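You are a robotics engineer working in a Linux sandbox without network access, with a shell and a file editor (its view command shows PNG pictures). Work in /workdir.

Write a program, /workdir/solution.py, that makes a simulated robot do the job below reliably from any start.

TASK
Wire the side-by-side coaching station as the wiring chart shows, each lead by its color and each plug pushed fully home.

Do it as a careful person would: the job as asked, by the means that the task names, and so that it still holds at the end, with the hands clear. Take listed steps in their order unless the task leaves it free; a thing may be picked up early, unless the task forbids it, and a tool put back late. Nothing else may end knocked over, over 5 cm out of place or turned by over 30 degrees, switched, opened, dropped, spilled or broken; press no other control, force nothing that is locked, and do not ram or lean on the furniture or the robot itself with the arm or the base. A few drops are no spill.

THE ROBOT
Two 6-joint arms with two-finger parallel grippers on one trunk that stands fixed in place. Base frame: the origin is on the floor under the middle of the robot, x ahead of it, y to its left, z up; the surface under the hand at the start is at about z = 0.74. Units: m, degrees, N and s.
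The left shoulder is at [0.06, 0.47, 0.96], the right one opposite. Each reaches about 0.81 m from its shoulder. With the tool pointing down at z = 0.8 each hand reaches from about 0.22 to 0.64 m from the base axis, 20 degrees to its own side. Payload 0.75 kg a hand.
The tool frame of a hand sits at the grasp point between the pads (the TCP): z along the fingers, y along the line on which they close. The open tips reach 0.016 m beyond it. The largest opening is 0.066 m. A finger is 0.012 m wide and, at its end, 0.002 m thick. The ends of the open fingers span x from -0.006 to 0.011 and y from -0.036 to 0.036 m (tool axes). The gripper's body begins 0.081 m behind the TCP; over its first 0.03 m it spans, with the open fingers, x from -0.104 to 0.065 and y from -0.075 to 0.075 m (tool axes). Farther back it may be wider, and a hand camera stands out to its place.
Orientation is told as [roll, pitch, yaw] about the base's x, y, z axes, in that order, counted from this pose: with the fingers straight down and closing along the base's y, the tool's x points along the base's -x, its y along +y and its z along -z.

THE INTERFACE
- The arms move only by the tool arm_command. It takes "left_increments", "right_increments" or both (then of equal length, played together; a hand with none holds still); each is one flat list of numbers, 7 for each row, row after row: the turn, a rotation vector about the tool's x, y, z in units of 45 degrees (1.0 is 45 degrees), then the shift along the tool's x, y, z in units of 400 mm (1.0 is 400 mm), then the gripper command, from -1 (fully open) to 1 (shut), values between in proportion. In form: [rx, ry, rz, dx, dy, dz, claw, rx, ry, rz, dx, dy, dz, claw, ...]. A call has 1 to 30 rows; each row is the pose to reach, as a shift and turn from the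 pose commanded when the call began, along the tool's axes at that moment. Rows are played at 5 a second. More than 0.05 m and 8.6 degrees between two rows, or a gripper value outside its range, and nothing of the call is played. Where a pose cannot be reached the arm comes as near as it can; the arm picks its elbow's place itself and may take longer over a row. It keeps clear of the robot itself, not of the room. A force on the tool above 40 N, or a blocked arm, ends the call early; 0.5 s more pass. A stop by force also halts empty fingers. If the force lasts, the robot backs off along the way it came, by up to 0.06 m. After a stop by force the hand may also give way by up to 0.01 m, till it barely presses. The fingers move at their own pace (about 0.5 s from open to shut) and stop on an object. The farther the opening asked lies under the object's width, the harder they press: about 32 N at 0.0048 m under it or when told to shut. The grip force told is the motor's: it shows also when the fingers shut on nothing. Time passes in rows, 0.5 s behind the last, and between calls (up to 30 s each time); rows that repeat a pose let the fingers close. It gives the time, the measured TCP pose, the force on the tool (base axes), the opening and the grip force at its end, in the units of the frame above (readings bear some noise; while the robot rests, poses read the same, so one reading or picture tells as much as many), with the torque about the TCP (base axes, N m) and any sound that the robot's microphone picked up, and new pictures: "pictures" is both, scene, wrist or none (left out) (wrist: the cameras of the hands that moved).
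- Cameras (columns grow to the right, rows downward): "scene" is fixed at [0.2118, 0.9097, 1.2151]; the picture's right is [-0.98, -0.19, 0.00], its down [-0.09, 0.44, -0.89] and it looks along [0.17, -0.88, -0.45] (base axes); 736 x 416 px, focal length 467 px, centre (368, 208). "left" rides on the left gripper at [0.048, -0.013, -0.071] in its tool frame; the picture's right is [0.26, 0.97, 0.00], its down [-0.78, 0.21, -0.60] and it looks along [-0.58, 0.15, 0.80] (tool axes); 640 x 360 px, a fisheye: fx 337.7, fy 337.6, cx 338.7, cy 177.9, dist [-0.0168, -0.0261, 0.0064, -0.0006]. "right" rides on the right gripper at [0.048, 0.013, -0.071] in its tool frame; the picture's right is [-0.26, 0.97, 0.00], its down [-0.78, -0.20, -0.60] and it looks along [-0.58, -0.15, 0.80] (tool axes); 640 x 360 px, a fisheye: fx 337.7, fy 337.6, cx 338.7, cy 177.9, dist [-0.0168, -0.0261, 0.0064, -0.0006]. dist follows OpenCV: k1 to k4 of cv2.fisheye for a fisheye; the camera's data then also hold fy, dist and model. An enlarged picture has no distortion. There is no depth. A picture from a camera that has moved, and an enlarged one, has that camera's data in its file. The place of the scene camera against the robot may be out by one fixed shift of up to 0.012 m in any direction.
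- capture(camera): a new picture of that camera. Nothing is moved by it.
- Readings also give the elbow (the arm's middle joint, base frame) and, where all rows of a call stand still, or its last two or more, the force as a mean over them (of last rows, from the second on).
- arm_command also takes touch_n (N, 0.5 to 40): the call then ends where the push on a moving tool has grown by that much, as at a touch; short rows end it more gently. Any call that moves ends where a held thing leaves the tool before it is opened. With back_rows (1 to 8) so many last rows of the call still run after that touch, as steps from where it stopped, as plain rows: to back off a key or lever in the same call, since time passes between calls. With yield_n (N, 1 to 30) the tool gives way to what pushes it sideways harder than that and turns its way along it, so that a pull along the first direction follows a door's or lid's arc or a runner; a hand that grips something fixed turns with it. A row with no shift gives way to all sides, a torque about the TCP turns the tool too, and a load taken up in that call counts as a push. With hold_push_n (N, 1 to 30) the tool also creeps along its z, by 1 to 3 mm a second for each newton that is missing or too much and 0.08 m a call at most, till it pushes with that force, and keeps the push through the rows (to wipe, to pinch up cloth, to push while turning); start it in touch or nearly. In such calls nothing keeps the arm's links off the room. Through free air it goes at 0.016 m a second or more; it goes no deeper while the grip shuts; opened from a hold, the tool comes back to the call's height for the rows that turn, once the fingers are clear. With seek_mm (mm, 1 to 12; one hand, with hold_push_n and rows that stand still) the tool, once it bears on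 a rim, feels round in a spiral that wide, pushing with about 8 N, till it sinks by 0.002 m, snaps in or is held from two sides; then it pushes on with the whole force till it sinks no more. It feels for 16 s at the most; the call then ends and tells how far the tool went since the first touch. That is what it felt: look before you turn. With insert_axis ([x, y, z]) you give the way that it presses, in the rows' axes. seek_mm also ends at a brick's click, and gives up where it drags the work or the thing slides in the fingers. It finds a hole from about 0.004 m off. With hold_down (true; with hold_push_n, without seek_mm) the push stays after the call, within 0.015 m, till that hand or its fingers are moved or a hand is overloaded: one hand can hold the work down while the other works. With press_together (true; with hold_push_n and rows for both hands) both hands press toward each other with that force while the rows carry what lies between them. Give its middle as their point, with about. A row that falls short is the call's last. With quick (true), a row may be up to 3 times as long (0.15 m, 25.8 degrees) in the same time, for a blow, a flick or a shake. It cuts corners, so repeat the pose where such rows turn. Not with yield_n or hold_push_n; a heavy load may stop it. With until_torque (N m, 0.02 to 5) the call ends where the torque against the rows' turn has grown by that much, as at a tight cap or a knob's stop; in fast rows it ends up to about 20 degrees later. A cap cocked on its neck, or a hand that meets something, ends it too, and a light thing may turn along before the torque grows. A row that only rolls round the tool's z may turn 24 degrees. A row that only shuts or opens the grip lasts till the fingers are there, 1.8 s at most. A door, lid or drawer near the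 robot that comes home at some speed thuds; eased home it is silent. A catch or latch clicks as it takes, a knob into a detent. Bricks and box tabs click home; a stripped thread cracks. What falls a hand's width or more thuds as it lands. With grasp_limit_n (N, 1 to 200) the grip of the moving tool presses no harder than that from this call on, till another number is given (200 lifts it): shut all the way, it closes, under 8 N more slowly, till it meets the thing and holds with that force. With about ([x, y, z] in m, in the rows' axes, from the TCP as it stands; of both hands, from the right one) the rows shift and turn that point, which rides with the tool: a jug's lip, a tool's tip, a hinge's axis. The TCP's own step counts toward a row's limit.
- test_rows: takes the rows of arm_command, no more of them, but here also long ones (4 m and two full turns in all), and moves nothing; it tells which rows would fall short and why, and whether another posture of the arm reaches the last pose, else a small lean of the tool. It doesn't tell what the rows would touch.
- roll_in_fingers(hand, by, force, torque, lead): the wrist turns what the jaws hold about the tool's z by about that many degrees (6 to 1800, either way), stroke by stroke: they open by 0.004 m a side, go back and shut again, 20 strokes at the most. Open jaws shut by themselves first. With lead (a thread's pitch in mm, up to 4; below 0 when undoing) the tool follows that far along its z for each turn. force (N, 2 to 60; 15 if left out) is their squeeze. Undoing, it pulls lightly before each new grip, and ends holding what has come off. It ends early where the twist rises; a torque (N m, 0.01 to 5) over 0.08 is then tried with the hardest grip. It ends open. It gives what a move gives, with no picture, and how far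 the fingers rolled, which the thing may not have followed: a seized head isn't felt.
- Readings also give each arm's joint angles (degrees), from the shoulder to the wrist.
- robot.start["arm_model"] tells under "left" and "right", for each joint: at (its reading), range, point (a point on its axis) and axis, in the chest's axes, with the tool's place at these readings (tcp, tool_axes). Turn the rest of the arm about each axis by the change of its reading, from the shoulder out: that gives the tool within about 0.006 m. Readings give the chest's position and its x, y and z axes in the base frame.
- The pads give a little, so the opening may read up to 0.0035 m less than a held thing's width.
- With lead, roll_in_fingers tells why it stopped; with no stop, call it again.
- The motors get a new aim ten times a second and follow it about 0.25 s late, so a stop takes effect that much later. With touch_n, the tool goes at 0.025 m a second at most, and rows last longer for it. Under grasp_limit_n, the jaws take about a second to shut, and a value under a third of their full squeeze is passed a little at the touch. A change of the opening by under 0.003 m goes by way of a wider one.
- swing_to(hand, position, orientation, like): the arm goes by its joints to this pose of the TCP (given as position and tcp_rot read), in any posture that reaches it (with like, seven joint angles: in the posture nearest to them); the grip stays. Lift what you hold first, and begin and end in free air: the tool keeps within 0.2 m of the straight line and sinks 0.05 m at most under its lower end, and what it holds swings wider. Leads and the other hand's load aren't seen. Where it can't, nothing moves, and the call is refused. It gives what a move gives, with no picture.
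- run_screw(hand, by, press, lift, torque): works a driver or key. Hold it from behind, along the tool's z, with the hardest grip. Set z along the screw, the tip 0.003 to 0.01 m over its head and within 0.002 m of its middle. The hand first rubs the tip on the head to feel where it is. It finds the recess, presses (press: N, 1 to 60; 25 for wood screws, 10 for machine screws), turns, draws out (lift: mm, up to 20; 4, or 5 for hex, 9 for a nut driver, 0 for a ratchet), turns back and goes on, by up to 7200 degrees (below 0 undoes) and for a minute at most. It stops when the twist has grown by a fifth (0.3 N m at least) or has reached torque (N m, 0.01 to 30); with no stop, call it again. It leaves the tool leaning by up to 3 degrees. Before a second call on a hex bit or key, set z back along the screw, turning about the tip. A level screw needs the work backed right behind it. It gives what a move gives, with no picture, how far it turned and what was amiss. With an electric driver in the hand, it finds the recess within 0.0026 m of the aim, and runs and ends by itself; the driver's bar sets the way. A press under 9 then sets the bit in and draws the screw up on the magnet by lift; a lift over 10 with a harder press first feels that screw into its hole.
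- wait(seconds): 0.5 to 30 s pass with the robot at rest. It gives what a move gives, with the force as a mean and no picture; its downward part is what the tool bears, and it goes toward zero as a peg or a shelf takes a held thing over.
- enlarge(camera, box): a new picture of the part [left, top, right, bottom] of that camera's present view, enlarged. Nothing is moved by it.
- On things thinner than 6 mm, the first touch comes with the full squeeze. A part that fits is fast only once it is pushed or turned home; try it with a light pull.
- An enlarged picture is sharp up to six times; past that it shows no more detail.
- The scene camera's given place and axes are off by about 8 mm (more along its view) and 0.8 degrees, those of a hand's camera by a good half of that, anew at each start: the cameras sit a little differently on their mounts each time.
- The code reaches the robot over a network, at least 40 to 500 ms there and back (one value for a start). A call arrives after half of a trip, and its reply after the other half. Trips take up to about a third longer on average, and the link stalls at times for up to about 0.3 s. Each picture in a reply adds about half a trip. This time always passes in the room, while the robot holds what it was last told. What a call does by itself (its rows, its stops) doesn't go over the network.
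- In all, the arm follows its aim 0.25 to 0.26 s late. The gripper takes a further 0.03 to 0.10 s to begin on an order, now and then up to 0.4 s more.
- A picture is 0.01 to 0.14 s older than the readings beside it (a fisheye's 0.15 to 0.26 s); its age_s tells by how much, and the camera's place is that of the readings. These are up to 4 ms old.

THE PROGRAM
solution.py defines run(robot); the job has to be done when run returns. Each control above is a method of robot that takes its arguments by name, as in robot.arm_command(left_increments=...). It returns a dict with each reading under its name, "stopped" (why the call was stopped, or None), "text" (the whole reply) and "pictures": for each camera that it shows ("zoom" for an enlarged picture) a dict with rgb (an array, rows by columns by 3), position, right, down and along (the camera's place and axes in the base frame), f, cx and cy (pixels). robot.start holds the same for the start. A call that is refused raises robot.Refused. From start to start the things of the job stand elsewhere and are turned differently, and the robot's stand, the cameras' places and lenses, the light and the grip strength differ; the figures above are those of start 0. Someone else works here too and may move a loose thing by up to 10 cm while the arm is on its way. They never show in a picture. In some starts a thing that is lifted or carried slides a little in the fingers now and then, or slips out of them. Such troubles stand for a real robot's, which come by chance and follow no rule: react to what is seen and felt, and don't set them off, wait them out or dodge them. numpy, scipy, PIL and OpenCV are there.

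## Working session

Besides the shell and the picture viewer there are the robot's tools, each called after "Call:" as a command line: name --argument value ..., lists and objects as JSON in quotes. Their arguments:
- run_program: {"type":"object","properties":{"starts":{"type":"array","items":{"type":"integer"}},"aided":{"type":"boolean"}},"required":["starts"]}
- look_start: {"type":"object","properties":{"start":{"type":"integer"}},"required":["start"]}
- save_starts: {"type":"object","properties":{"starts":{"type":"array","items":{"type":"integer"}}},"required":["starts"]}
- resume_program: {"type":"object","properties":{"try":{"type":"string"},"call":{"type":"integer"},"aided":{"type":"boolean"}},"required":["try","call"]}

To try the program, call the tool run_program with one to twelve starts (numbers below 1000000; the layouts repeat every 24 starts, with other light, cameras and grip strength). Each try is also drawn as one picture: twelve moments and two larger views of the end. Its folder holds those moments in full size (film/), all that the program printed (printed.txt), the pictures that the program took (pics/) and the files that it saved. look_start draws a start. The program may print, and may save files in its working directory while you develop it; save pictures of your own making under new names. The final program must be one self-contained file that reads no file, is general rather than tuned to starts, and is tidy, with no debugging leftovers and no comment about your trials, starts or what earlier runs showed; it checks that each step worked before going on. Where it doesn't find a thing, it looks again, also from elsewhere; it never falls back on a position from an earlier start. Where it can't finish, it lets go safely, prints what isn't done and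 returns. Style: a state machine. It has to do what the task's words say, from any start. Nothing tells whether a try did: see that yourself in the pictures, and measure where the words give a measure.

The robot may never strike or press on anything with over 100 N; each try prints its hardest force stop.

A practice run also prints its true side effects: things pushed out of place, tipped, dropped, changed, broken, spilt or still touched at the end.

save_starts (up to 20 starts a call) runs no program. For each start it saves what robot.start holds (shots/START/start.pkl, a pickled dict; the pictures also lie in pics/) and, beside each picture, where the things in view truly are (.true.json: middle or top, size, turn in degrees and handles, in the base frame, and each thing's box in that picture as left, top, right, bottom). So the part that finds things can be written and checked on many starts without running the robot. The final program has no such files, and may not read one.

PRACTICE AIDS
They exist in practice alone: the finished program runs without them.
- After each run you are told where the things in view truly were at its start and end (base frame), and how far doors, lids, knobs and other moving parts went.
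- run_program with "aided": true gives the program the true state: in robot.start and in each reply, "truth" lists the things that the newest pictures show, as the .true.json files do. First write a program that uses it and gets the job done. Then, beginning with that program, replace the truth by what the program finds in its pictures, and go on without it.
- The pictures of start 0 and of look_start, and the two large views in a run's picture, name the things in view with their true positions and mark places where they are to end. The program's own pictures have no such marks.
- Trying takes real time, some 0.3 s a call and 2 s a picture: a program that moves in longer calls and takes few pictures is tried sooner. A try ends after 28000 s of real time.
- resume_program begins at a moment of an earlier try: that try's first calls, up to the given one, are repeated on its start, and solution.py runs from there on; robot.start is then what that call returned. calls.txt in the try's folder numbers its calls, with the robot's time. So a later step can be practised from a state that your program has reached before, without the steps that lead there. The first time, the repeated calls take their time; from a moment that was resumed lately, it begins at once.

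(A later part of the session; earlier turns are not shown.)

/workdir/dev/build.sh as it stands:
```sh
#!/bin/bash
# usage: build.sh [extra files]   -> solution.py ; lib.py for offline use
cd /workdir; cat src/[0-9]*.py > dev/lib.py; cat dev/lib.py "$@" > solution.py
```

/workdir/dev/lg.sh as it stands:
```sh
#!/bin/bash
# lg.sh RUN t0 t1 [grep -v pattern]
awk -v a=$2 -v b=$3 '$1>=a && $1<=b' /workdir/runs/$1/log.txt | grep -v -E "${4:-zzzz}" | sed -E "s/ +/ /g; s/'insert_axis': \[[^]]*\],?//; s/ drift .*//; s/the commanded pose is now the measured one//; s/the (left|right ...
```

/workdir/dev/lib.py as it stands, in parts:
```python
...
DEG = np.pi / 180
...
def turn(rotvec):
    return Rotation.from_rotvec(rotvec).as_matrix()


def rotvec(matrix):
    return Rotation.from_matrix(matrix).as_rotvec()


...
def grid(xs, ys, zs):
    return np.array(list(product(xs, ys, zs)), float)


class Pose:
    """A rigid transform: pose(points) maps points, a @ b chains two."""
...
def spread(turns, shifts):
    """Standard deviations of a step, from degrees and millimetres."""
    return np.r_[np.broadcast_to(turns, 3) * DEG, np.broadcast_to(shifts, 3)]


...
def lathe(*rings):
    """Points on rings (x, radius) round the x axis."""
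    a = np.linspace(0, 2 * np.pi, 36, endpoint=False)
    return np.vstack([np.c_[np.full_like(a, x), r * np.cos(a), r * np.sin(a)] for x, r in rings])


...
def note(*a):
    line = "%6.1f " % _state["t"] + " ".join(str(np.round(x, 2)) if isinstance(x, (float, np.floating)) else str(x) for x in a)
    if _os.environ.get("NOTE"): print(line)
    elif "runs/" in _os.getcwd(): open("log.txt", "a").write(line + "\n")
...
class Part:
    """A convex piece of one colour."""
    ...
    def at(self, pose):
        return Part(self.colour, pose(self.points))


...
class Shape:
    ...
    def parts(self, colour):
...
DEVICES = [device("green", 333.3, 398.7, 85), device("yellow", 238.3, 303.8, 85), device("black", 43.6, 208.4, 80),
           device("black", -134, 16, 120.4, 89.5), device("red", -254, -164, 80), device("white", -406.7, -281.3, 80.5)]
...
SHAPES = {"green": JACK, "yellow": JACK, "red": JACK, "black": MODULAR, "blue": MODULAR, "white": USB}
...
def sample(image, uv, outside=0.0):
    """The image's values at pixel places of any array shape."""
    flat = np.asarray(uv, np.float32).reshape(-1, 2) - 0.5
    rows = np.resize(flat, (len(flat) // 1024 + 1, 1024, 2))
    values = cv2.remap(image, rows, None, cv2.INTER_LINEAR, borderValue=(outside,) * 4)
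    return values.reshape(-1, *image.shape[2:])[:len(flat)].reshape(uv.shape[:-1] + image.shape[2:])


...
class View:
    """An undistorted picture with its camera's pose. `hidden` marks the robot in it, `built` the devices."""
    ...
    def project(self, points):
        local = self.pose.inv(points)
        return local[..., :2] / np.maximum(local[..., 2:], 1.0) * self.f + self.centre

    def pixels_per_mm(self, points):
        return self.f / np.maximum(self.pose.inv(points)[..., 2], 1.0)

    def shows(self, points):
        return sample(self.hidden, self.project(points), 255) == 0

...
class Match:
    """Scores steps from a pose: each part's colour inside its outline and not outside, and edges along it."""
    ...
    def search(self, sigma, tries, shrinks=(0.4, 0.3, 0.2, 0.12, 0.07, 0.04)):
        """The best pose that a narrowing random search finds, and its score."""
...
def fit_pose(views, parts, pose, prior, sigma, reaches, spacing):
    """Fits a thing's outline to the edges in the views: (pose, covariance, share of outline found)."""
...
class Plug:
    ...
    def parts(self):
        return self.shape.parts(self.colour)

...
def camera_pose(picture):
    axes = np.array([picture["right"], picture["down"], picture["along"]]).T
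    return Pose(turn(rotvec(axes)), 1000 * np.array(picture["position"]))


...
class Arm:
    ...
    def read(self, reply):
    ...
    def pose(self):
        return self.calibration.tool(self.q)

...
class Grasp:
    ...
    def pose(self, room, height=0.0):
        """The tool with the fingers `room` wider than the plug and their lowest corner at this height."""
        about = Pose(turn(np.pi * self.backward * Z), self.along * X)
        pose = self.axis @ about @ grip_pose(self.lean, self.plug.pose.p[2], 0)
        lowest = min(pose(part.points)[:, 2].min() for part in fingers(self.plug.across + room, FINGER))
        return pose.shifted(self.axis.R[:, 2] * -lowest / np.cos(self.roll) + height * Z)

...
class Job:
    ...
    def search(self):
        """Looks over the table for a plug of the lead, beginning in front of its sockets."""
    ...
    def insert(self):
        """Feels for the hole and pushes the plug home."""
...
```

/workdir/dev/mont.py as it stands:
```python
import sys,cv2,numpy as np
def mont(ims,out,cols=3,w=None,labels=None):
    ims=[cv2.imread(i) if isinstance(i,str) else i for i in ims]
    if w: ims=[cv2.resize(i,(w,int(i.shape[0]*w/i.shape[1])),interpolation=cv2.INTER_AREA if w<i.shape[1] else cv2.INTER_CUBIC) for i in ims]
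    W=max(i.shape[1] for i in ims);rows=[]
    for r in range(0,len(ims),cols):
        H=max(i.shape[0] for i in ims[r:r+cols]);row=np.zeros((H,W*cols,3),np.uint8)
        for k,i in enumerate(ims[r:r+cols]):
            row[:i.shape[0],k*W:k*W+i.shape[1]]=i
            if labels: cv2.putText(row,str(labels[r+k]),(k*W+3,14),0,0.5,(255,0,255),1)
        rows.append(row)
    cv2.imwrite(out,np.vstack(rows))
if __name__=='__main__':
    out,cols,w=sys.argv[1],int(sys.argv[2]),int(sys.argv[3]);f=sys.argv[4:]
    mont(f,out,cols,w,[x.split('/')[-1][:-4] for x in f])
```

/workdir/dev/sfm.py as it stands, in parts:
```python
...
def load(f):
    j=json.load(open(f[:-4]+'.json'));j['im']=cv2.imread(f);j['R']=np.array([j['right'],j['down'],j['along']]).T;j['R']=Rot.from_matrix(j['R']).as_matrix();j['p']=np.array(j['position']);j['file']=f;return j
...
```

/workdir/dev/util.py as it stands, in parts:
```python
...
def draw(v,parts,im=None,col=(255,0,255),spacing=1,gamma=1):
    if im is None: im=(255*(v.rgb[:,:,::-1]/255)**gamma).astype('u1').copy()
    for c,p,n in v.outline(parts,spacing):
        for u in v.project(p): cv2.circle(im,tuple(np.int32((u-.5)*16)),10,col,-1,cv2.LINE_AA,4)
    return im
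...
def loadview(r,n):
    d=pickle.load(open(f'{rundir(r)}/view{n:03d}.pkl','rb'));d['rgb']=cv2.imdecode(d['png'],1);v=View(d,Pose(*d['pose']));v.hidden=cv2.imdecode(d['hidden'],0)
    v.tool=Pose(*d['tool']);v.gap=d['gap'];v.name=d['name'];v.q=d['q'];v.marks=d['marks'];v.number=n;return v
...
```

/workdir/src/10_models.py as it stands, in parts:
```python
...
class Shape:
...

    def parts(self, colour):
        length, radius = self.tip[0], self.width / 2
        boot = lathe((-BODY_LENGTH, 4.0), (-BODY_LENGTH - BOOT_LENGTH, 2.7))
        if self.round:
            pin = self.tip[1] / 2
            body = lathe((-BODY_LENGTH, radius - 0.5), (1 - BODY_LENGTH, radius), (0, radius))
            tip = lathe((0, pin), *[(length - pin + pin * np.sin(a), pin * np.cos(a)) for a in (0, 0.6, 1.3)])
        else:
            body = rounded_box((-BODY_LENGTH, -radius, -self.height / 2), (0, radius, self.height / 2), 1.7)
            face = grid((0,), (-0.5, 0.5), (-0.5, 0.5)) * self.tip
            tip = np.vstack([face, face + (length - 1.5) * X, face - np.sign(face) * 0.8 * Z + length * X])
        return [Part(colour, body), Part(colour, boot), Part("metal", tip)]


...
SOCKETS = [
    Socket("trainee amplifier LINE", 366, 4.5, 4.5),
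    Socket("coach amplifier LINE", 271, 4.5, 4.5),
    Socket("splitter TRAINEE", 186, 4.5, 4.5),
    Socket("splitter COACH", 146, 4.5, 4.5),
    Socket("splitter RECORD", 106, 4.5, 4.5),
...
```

```bash
cd /workdir && python - <<'E'
import re,pickle,numpy as np
np.set_printoptions(precision=2,suppress=True,linewidth=200)
for s in (5,21,10):
    print(s);o={}
    for l in open(f'runs/010_start{s}/log.txt'):
        if ' T ' in l:
            w=l.split();m=re.search(r'short: row ([\d, ]+)\(row \d: (.*?); short by ([\d.]+)',l)
            o.setdefault(' '.join(w[2:5]),[]).append(w[5]+':'+(m.group(1).replace(', ','').strip()+'/'+m.group(2)[-5:]+'/'+m.group(3)[3:] if m else 'ok'))
    for k,v in o.items(): print('  ',k,*v)
for s in (5,21,10):
    D=pickle.load(open(f'runs/010_start{s}/lag.pkl','rb'))
    for n in ('left','right'):
        d=[x for x in D if x[0]==n];c=np.degrees([x[1] for x in d]);q=np.degrees([x[2] for x in d]);w=np.array([x[3] for x in d])[1:];pace=np.array([x[4] for x in d])[1:]
        dq=np.diff(q,axis=0);tr=(c-q)[1:];o=[]
        for j in range(6):
          t=''
          for half in (slice(0,17),slice(17,None)):
            m=abs(dq[half,j])>.3;A=np.c_[np.sign(dq[half,j]),np.ones(len(m))][m];x=np.linalg.lstsq(A,tr[half,j][m],rcond=None)[0]
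            t+='%.2f%+.2f±%.2f '%(*x,np.std(A@x-tr[half,j][m]))
          o.append(t)
        print(s,n[0],'|'.join(o[:3]+o[4:5]))
print(w[0],w[-1])
E
```

```text
5
   356 95 0 260:ok 240:5/ body/13 220:2345/ body/09 200:2345/ body/34 180:2345/ body/36
   150 80 0 260:ok 240:345/ body/1 220:2345/ body/14 200:2345/ body/34 180:2345/ body/34
   356 95 30 260:ok 240:ok 220:ok 200:2345/ body/12 180:2345/ body/12
   356 0 0 260:45/ body/13 240:345/ body/04 220:345/ body/13 200:2345/ body/27 180:12345/ body/1
   356 -90 0 260:ok 240:5/ body/15 220:2345/ body/14 200:2345/ body/36 180:12345/ body/07
   356 95 -30 260:12345/lder)/31 240:12345/lder)/37 220:12345/lder)/43 200:12345/lder)/49 180:12345/lder)/57
   560 95 0 260:ok 240:5/ body/15 220:2345/ body/27 200:12345/ body/45 180:12345/ body/83
21
   356 95 0 260:ok 240:5/ body/13 220:2345/ body/06 200:2345/ body/34 180:2345/ body/34
   150 80 0 260:ok 240:345/ body/06 220:2345/ body/11 200:2345/ body/33 180:2345/ body/33
   356 95 30 260:ok 240:ok 220:ok 200:2345/ body/11 180:2345/ body/11
   356 0 0 260:45/ body/12 240:45/ body/18 220:345/ body/09 200:2345/ body/26 180:12345/ body/08
   356 -90 0 260:ok 240:5/ body/15 220:2345/ body/12 200:2345/ body/36 180:12345/ body/07
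   356 95 -30 260:12345/lder)/33 240:12345/lder)/38 220:12345/lder)/44 200:12345/lder)/51 180:12345/lder)/57
   560 95 0 260:ok 240:5/ body/15 220:2345/ body/26 200:12345/ body/47 180:12345/ body/83
10
   356 95 0 260:ok 240:5/ body/12 220:2345/ body/06 200:2345/ body/34 180:2345/ body/35
   150 80 0 260:ok 240:345/ body/06 220:2345/ body/11 200:2345/ body/33 180:2345/ body/34
   356 95 30 260:ok 240:ok 220:ok 200:2345/ body/11 180:2345/ body/11
   356 0 0 260:45/ body/13 240:345/ body/04 220:345/ body/1 200:2345/ body/24 180:12345/ body/08
   356 -90 0 260:ok 240:5/ body/14 220:2345/ body/12 200:2345/ body/36 180:12345/ body/07
   356 95 -30 260:12345/lder)/29 240:12345/lder)/35 220:12345/lder)/4 200:12345/lder)/46 180:12345/lder)/54
   560 95 0 260:ok 240:45/ body/09 220:2345/ body/26 200:12345/ body/36 180:12345/ body/7
5 l 0.15-0.01±0.10 0.15-0.01±0.08 |1.06-0.32±0.14 1.27-0.91±0.23 |0.31-0.12±0.21 0.63+0.27±0.46 |0.21+0.04±0.19 0.18-0.23±0.37 
5 r 0.17+0.21±0.09 0.13+0.05±0.08 |0.98-0.02±0.06 0.56+0.56±0.19 |0.48-0.17±0.12 0.55-0.45±0.30 |0.11+0.31±0.17 0.29+0.23±0.16 
21 l 0.16-0.02±0.07 0.12+0.04±0.07 |0.89-0.28±0.13 1.18-0.87±0.16 |0.32-0.02±0.08 0.34+0.45±0.39 |0.22+0.08±0.17 0.11-0.35±0.32 
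21 r 0.16+0.03±0.09 0.16+0.13±0.09 |0.96-0.31±0.15 0.18+0.18±0.25 |0.48-0.16±0.15 0.38+0.24±0.39 |0.17+0.09±0.29 0.27-0.29±0.21 
10 l 0.04+0.04±0.11 0.16+0.01±0.11 |1.02-0.24±0.17 1.29-0.65±0.20 |0.33-0.08±0.13 0.30-0.07±0.49 |0.19+0.01±0.23 0.04+0.05±0.32 
10 r 0.19+0.12±0.09 0.13+0.05±0.12 |0.82-0.26±0.17 0.43+0.43±0.48 |0.57+0.01±0.19 0.64-0.03±0.84 |0.29+0.16±0.24 0.15-0.02±0.36 
[0.   5.76 3.51 0.14 0.4  0.01] [ 0.    9.15  3.95  0.3   0.18 -0.01]
```

```bash
cd /workdir && python - <<'E'
import sys;sys.path.insert(0,'dev')
from util import *
ims=[]
for s in (5,21,11,0):
    d=pickle.load(open(f'shots/{s}/start.pkl','rb'));p=d['pictures']['scene'];v=View(p,camera_pose(p))
    im=draw(v,[Part('black',grid((-100,200),(-600,600),(740,)))],gamma=.55,spacing=15);ims.append(im)
mont(ims,'v/a.png',2,700,[5,21,11,0])
E
```

```text
(no output)
```

View /workdir/v/a.png

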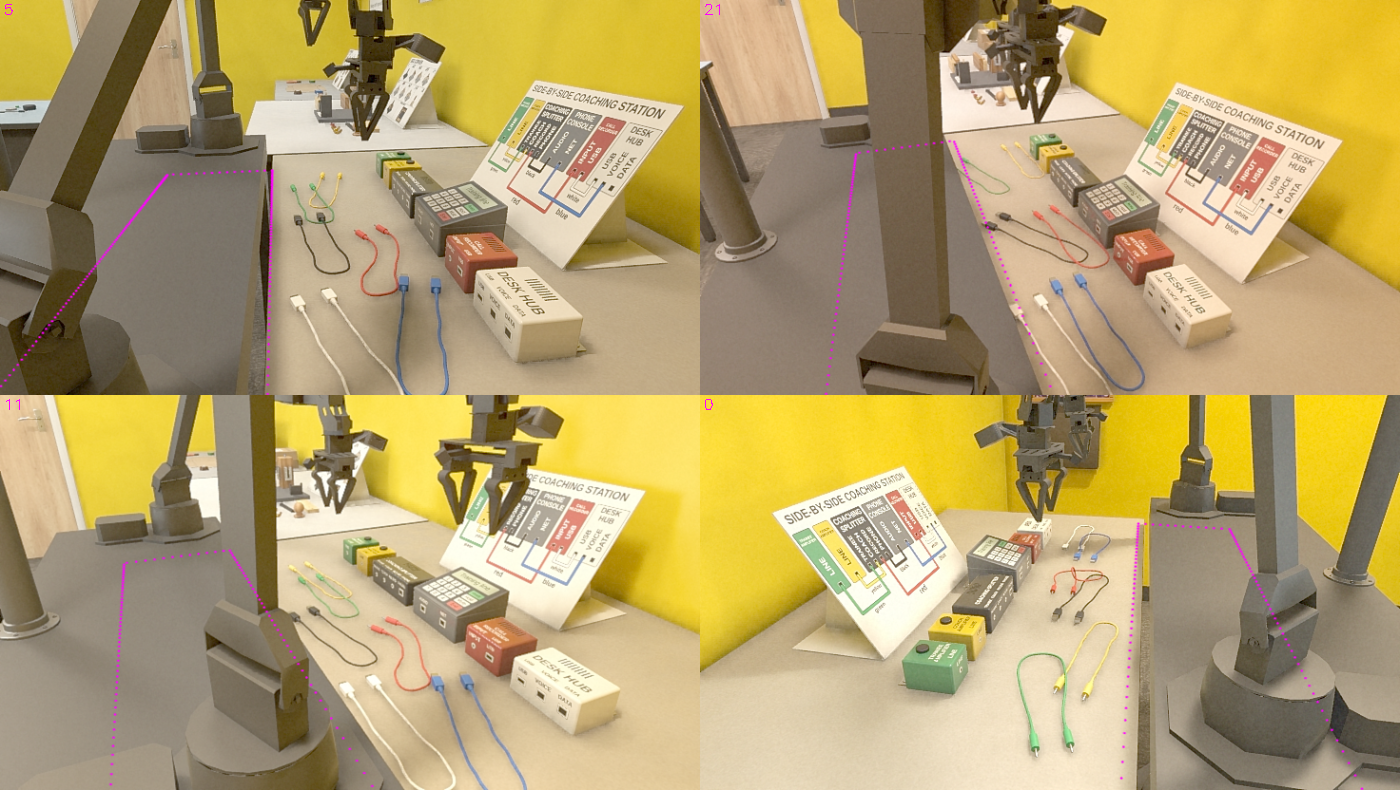

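```bash
cd /workdir
for s in 19 5; do grep -A3 "== search" runs/009_start$s/log.txt | grep -E "search|view" | awk '/search/{c=$4" "$NF} /view/{printf "%s:%s  ", c, $4}' | cut -c1-330; echo; done; dev/lg.sh 009_start5 735 800 "located|pose |learn| go" | cut -c1-170
```

```text
red 0:20  red 0:22  red 0:24  red 1:26  red 1:27  red 1:28  red 2:29  red 2:31  red 2:33  yellow 0:38  white 0:46  blue 2:55  black 0:67  green 1:79  green 1:83  red 3:88  red 3:90  red 3:92  red 4:94  red 4:95  red 4:96  red 5:97  red 5:99  red 5:101  red 6:103  red 6:105  red 6:107  red 7:109  red 7:110  red 7:111  red 8:112  

yellow 0:20  yellow 1:24  black 0:44  blue 0:59  green 1:65  green 1:71  green 2:73  green 3:75  green 4:79  green 5:81  white 3:87  white 4:92  white 5:97  green 7:106  green 8:108  white 7:115  white 8:120  green 10:129  green 11:131  white 10:138  white 11:143  


 739.2 #372 r [-249.4 -275.9 65.9] F [1.2 0.4 2.5] gap 44.0 
 739.2 #373 view 84 r f 720.6
 739.2 plug white [-261.31 -252.64 5. ] 122.89 0.73 False
 739.2 TRUTH hover [0.219, -0.164, 0.745] err [ 2.6 -1.62 0.06] yaw 32.0 tilt 90 [0.74, 0.75]
 739.2 == take white recorder USB 3
 741.1 #374 r [-259.7 -259.9 38.9] F [-1.6 -2.5 1.5] gap 28.8 
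 742.0 #375 r [-258.9 -258.5 35.7] F [-1.9 -2.5 1.9] gap 28.8 
 743.1 #376 r [-258. -257.1 28.5] F [0.1 0.9 2. ] gap 28.8 
 744.0 #377 r [-258.1 -256.8 28. ] F [ 0. -1.2 2.1] gap 28.8 
 744.8 #378 r [-257.5 -256.3 27.7] F [-0.1 -0.6 1.3] gap 18.9 
 746.1 #379 r [-257.6 -256.5 27.4] F [-2.5 -1.5 1.5] gap 14.7 
 746.1 TRUTH gripped [0.219, -0.164, 0.745] err [ 1.09 -1.19 -9.15] yaw 32.0 tilt 90 [0.74, 0.75]
 748.1 #380 r [-247.1 -269.1 98.4] F [-0.1 -0.2 -3.4] gap 14.7 
 748.1 == weigh_up white recorder USB 3
 748.1 == carry white recorder USB 3
 754.8 #381 r [ -49.6 -229.7 48.3] F [-1.1 0.1 1.8] gap 14.7 
 755.7 #382 r [ -49.6 -229.8 48.2] F [-1.2 -0.2 1.7] gap 14.7 
 755.7 == align white recorder USB 3
 755.7 #383 view 85 r f 607.5
 755.7 in hand 0.6 [-0. -3.84 -1.26 -4.53 0.34 0.3 ]
 755.7 TRUTH align [0.436, -0.141, 0.767] err [ 8.99 -3.61 -7.22] yaw -90.0 tilt 102 [0.758, 0.777]
 757.4 #384 r [ -27. -228.7 48.5] F [-2.8 -2.9 1. ] gap 14.7 
 758.3 #385 r [ -25.3 -229.8 47. ] F [-4.6 -3.3 1.6] gap 14.7 
 759.2 #386 r [ -24.8 -229.5 46. ] F [-0.4 0.8 1.1] gap 14.7 
 760.0 #387 r [ -24. -229.6 45.1] F [-3.2 -1.7 0.8] gap 14.7 
 760.0 TRUTH before [0.459, -0.141, 0.764] err [ 31.99 -3.78 -10.21] yaw -89.0 tilt 100 [0.756, 0.773]
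 760.0 == insert white recorder USB 3
 777.5 #388 r [ -15.7 -229.9 40.3] F [-12.1 4.1 3.3] gap 14.8 {'hold_push_n': 18,  'seek_mm': 5} went: [0.0046, -0.0003, -0.0018]
 777.5 TRUTH pushed [0.462, -0.142, 0.76] err [ 2.79 -4.91 -6.58] yaw -88.0 tilt 111 [0.748, 0.773]
 779.8 #389 r [ -8.4 -229.2 41.6] F [-35.1 -10.5 5.2] gap 14.8 {'hold_push_n': 28, } 
 779.8 TRUTH pushed more [0.462, -0.141, 0.762] err [-4.18 -4.66 -5.9 ] yaw -89.0 tilt 105 [0.751, 0.773]
 779.8 == let_go white recorder USB 3
 781.0 #390 r [ -8. -225.6 42.5] F [-32.6 -5.5 4.6] gap 25.3 
 782.5 #391 r [ 0.3 -237.2 98.4] F [ 4.7 3.4 -0.7] gap 24.9 
 782.5 == check white recorder USB 3
 786.4 #392 r [ -20.2 -291.1 138.5] F [-2.5 -2.3 -0.5] gap 65.9 
 786.4 #393 view 86 r f 859.9
 786.4 seat 0.45 [-4.3 -0.68 -0.45]
 786.4 TRUTH check [0.461, -0.142, 0.765] err [ 1.52 -2.83 -2.53] yaw -88.0 tilt 98 [0.757, 0.773]
 786.4 == choose white recorder USB 3
 786.4 == search white recorder USB 3
 789.6 #394 r [-183.7 -282.8 184.7] F [ 2.4 2.7 -0.7] gap 65.9 
 789.6 #395 view 87 r f 523.9
 792.1 #396 r [-183.5 -112.3 183.9] F [-3.4 -5.4 -1.2] gap 65.9 
 792.1 #397 view 88 r f 520.9
 795.5 #398 r [-182.4 -451. 186.5] F [ 4. 1.2 -0.7] gap 65.9 
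 795.5 #399 view 89 r f 524.1
 798.8 #400 r [-169.3 -561.2 220.9] F [ 0.7 0.4 -2.9] gap 65.9 
```

```bash
cd /workdir && bash dev/build.sh && cat > dev/show.py <<'E'
from util import *
cols,w=int(sys.argv[1]),int(sys.argv[2]);ims=[];L=[]
for a in sys.argv[3:]:
  if '_' in a: r=a;continue
  for n in range(int(a.split('-')[0]),int(a.split('-')[-1])+1):
    v=loadview(r,n);k=v.pixels_per_mm(v.pose((0,0,250)));im=draw(v,DEVICES,spacing=14/k,gamma=.75,col=(255,255,0))
    for i,(c,R,p) in enumerate(v.marks): draw(v,[q.at(Pose(R,p)) for q in (SHAPES[c].parts(c) if c in SHAPES else [Part('black',lathe((-12,2),(12,2)))])],im,(255,0,255),7/v.pixels_per_mm(p))
    ims.append(im[::-1,::-1].copy());L.append(n)
mont(ims,'/workdir/v/a.png',cols,w,L)
E
python dev/show.py 4 400 009_start19 20 38 46 55 67 83 009_start5 20 44 59 71 85 87
```

```text
(no output)
```

View /workdir/v/a.png

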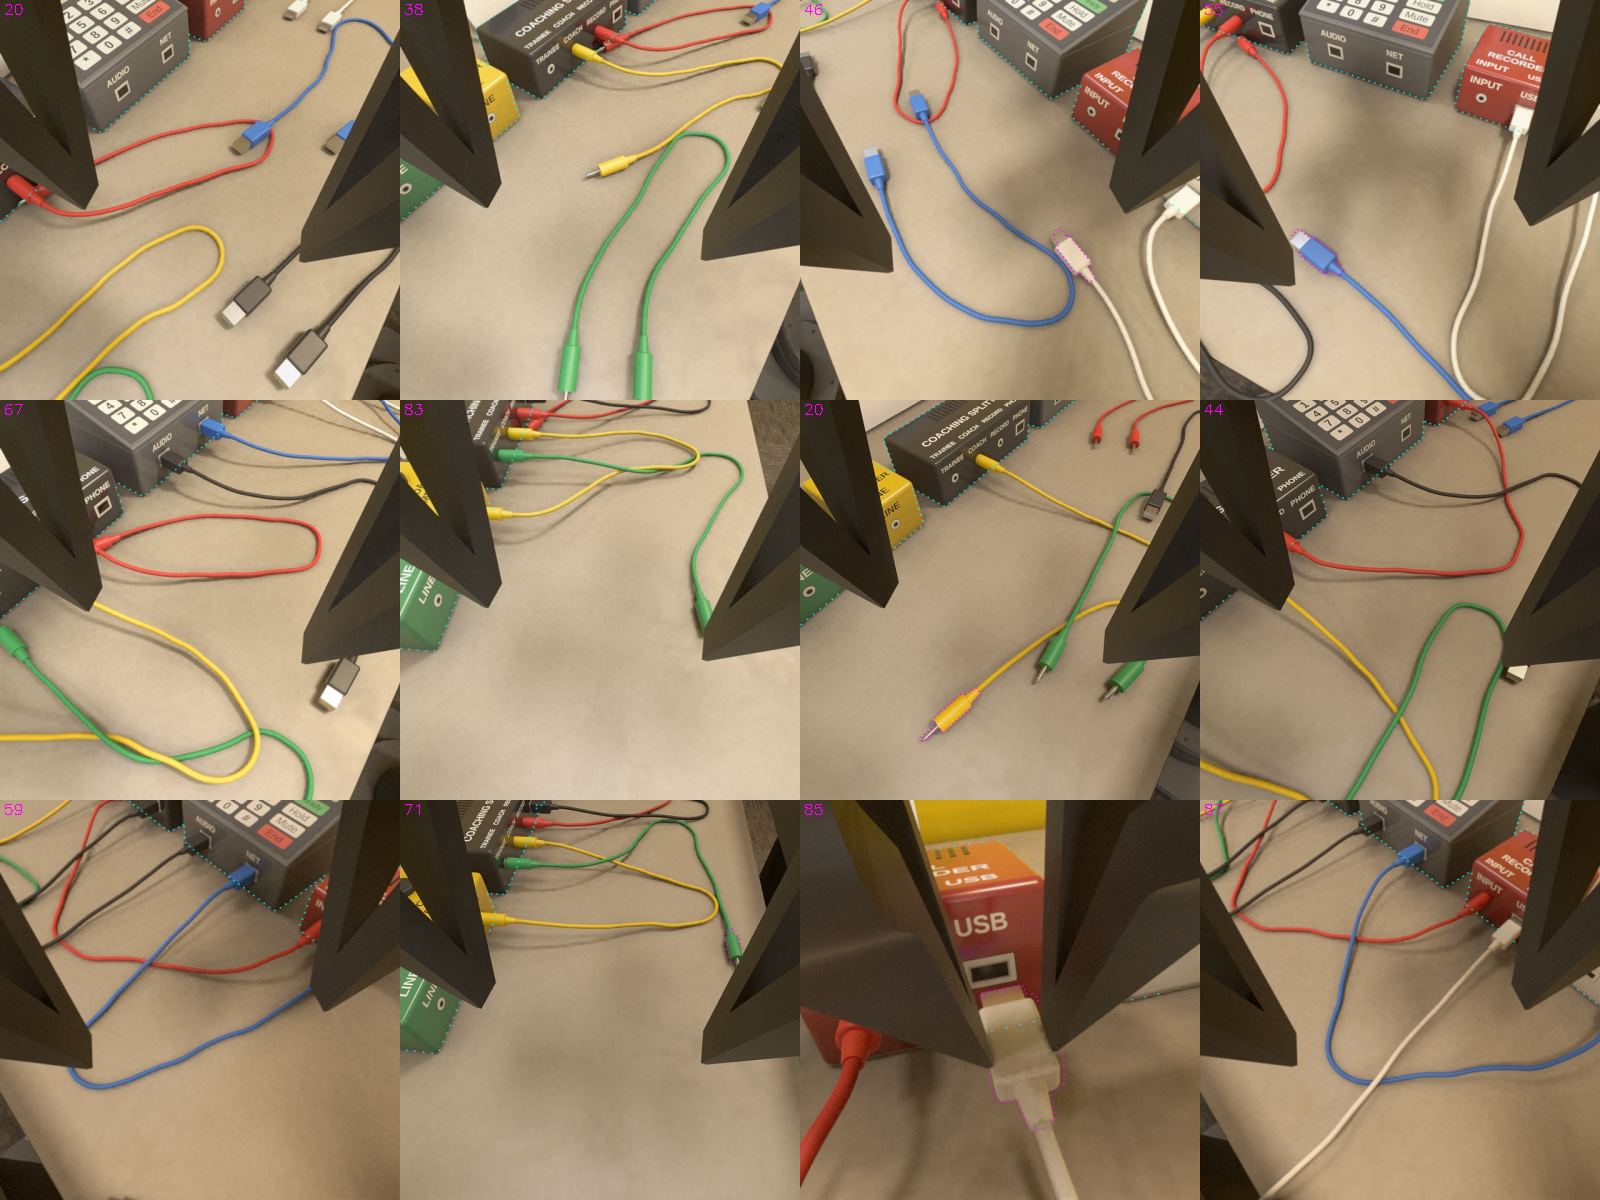

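```bash
cd /workdir && grep -E "view [0-9]+ r|plug white|== (approach|carry)" runs/009_start5/log.txt | awk '$1<470' | sed -E 's/ +/ /g; s/ f [0-9.]+ drift.*//' | tr '\n' ';' | cut -c1-2600; ls runs/009_start5/film
```

```text
 26.1 plug white [-199.61 -234.92 5. ] 105.52 0.53 False; 26.1 #17 view 9 r; 33.4 #20 view 10 r; 36.2 #22 view 11 r; 38.8 #24 view 12 r; 42.9 #26 view 13 r; 45.4 #28 view 14 r; 49.1 #30 view 15 r; 49.1 plug white [-199.24 -231.82 5. ] 104.87 0.71 False; 49.1 plug white [-245.7 -245.12 5. ] 104.74 0.69 False; 53.2 #32 view 16 r; 53.2 == approach yellow splitter COACH 0; 70.7 == carry yellow splitter COACH 0; 95.6 == approach yellow coach amplifier LINE 0; 109.5 == carry yellow coach amplifier LINE 0; 146.7 == approach yellow coach amplifier LINE 1; 159.9 == carry yellow coach amplifier LINE 1; 175.9 == approach red recorder INPUT 0; 185.2 #95 view 29 r; 196.3 == carry red recorder INPUT 0; 203.9 #106 view 30 r; 224.6 #111 view 31 r; 226.1 #113 view 32 r; 255.2 #122 view 33 r; 262.2 == approach red splitter RECORD 0; 269.9 #128 view 35 r; 294.4 == approach red splitter RECORD 0; 309.8 == carry red splitter RECORD 0; 329.2 == approach white hub USB 0; 338.4 #161 view 40 r; 338.4 == approach black console AUDIO 0; 356.2 == carry black console AUDIO 0; 396.6 #190 view 48 r; 406.5 == approach black splitter PHONE 1; 422.2 == carry black splitter PHONE 1; 443.2 == approach white recorder USB 1; 451.7 #217 view 54 r; 451.7 plug white [-259.27 -250.09 5. ] 121.05 0.51 False; 451.7 == approach white recorder USB 2; 455.2 #219 view 55 r; 455.2 plug white [-259.32 -250.36 5. ] 121.03 0.57 False; 455.2 plug white [-274.74 -257.11 5. ] 118.98 0.51 False; 467.2 == approach blue console NET 0;
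00_0s.png
01_36s.png
02_76s.png
03_108s.png
04_169s.png
05_259s.png
06_362s.png
07_501s.png
08_696s.png
09_821s.png
10_961s.png
11_1116s.png
```

```bash
cd /workdir && python dev/show.py 4 380 009_start5 15 40 54 55 && python - <<'E'
import cv2,numpy as np
a=cv2.imread('v/a.png');f=[cv2.resize(cv2.imread(f'runs/009_start5/film/{n}.png'),(760,428))[48:,190:570] for n in ('04_169s','05_259s','06_362s','07_501s')]
cv2.imwrite('v/a.png',np.vstack([a,np.hstack(f)]))
E
```

```text
(no output)
```

View /workdir/v/a.png

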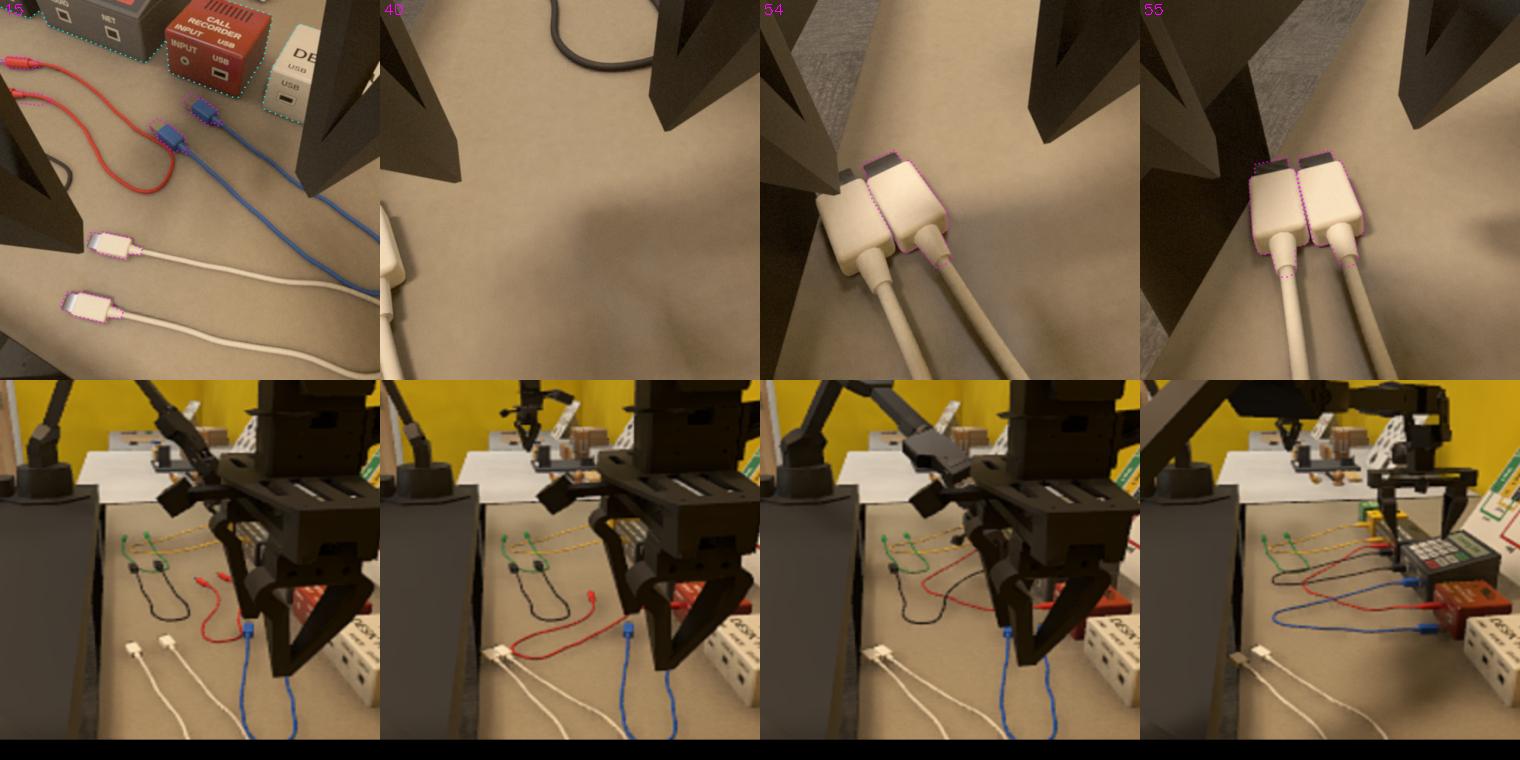

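```bash
cd /workdir
cat > src/35_chart.py <<'E'
# ---------------------------------------------------------------- reading the chart

# The chart's frame: y to the left and z up its face. It draws the devices as blocks, with a wire under each used socket.
CHART_BLOCKS = [Part(colour, grid((0,), sides, (-60, 61))) for colour, sides in (
    ("green", (169, 210)), ("yellow", (119, 159)), ("black", (21, 111)), ("black", (-71, 13)), ("red", (-131, -79)))]
CHART_WIRES = np.array([(0, y, -68) for y in (190, 139, 96, 76, 55, 35, -10, -47, -95, -117, -155, -175, -196)], float)
BEHIND_DEVICES = Pose(turn(30 * DEG * Y), (262, 0, 177))


def find_chart(view, guess, sigma):
    """The chart's pose, or None if the view does not show it."""
    pose = Match(view, CHART_BLOCKS, guess, (4, 9), 14).search(sigma, 6000)[0]
    pose, score = Match(view, CHART_BLOCKS, pose, (2, 4), 7).search(spread(3, (15, 5, 6)), 2000)
    pose, _, found = fit_pose([view], CHART_BLOCKS, pose, pose, spread(4, 20), (4, 3, 2, 1.5), 4)
    note("chart", pose.p, rotvec(pose.R) / DEG, score, found)  #DEV
    return pose if found > 0.5 else None


def wire_colour(view, chart, place):
    """The colour of the wire drawn at this place, or None where the paper is blank."""
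    def across(points):
        return sample(view.image, view.project(chart(points)))

    paper = np.percentile(across(place + grid((0,), range(-14, 15), (-2, 0, 2))), 85, axis=0)
    profile = across(place + grid((0,), np.arange(-6, 6.5, 0.5), (-2, -1, 0, 1, 2))).reshape(-1, 5, 3).mean(axis=1) / paper
    inks = {"green": (0.25, 0.65, 0.4), "yellow": (1, 0.85, 0.25), "red": (0.9, 0.3, 0.3), "blue": (0.3, 0.5, 0.9),
            "black": (0.28, 0.28, 0.3), "white": (1, 1, 1)}
    colour = min(inks, key=lambda name: np.linalg.norm(profile[10:15].mean(axis=0) - inks[name]))
    note("   wire", colour, profile[10:15].mean(axis=0), profile[:12].mean(axis=1).min(), profile[13:].mean(axis=1).min())  #DEV
    outlined = max(half.mean(axis=1).min() for half in (profile[:12], profile[13:])) < 0.92
    return colour if outlined else None


def read_wiring(view, chart):
    """The colour for each wired socket, or None unless every wire has two ends at sockets that its plugs fit."""
    colours = [wire_colour(view, chart, place) for place in CHART_WIRES]
    wiring = {socket: colour for socket, colour in zip(SOCKETS, colours) if colour}
    sound = all(colours.count(colour) == 2 and SHAPES[colour].fits(socket) for socket, colour in wiring.items())
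    return wiring if sound and set(wiring.values()) == set(SHAPES) and view.shows(chart(CHART_WIRES)).all() else None


E
python - <<'E'
def sub(f,a,b,n=1):
    s=open(f).read(); assert a in s,(f,a); open(f,'w').write(s.replace(a,b,n))
sub('src/10_models.py','''    def parts(self, colour):
''','''    def fits(self, socket):
        return 0 < socket.width - self.tip[1] < 2 and 0 < socket.height - self.tip[2] < 2

    def parts(self, colour):
''')
E
bash dev/build.sh; cat > dev/t7.py <<'E'
from util import *
C=pickle.load(open('dev/cal2.pkl','rb'));print(type(C),len(C));e=C[0] if isinstance(C,list) else next(iter(C.items()));print(str(e)[:600])
E
python dev/t7.py
```

```text
<class 'dict'> 6
(0, (array([471.35,  -7.25, 740.  ]), {'left': <lib.Pose object at 0x7fdfae3a7490>, 'right': <lib.Pose object at 0x7fdf95137100>}, {'left': <lib.Linkage object at 0x7fdfae336ba0>, 'right': <lib.Linkage object at 0x7fdf94e00050>}, [('left', array([ 0.32, -0.15,  2.21, -0.  ,  1.04,  0.14]), <lib.Pose object at 0x7fdf95179f20>, <lib.Pose object at 0x7fdfadf43450>, array([  0.  , 394.55,  26.  ]), array([[ 0.  ,  0.  ,  0.  , -0.  , -0.  ,  0.  ],
       [ 0.  ,  0.  ,  0.  , -0.  ,  0.  ,  0.  ],
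       [ 0.  ,  0.  ,  0.  , -0.  , -0.  ,  0.  ],
       [-0.  , -0.  , -0.  ,  0.08, -0.01, -0.09]
```

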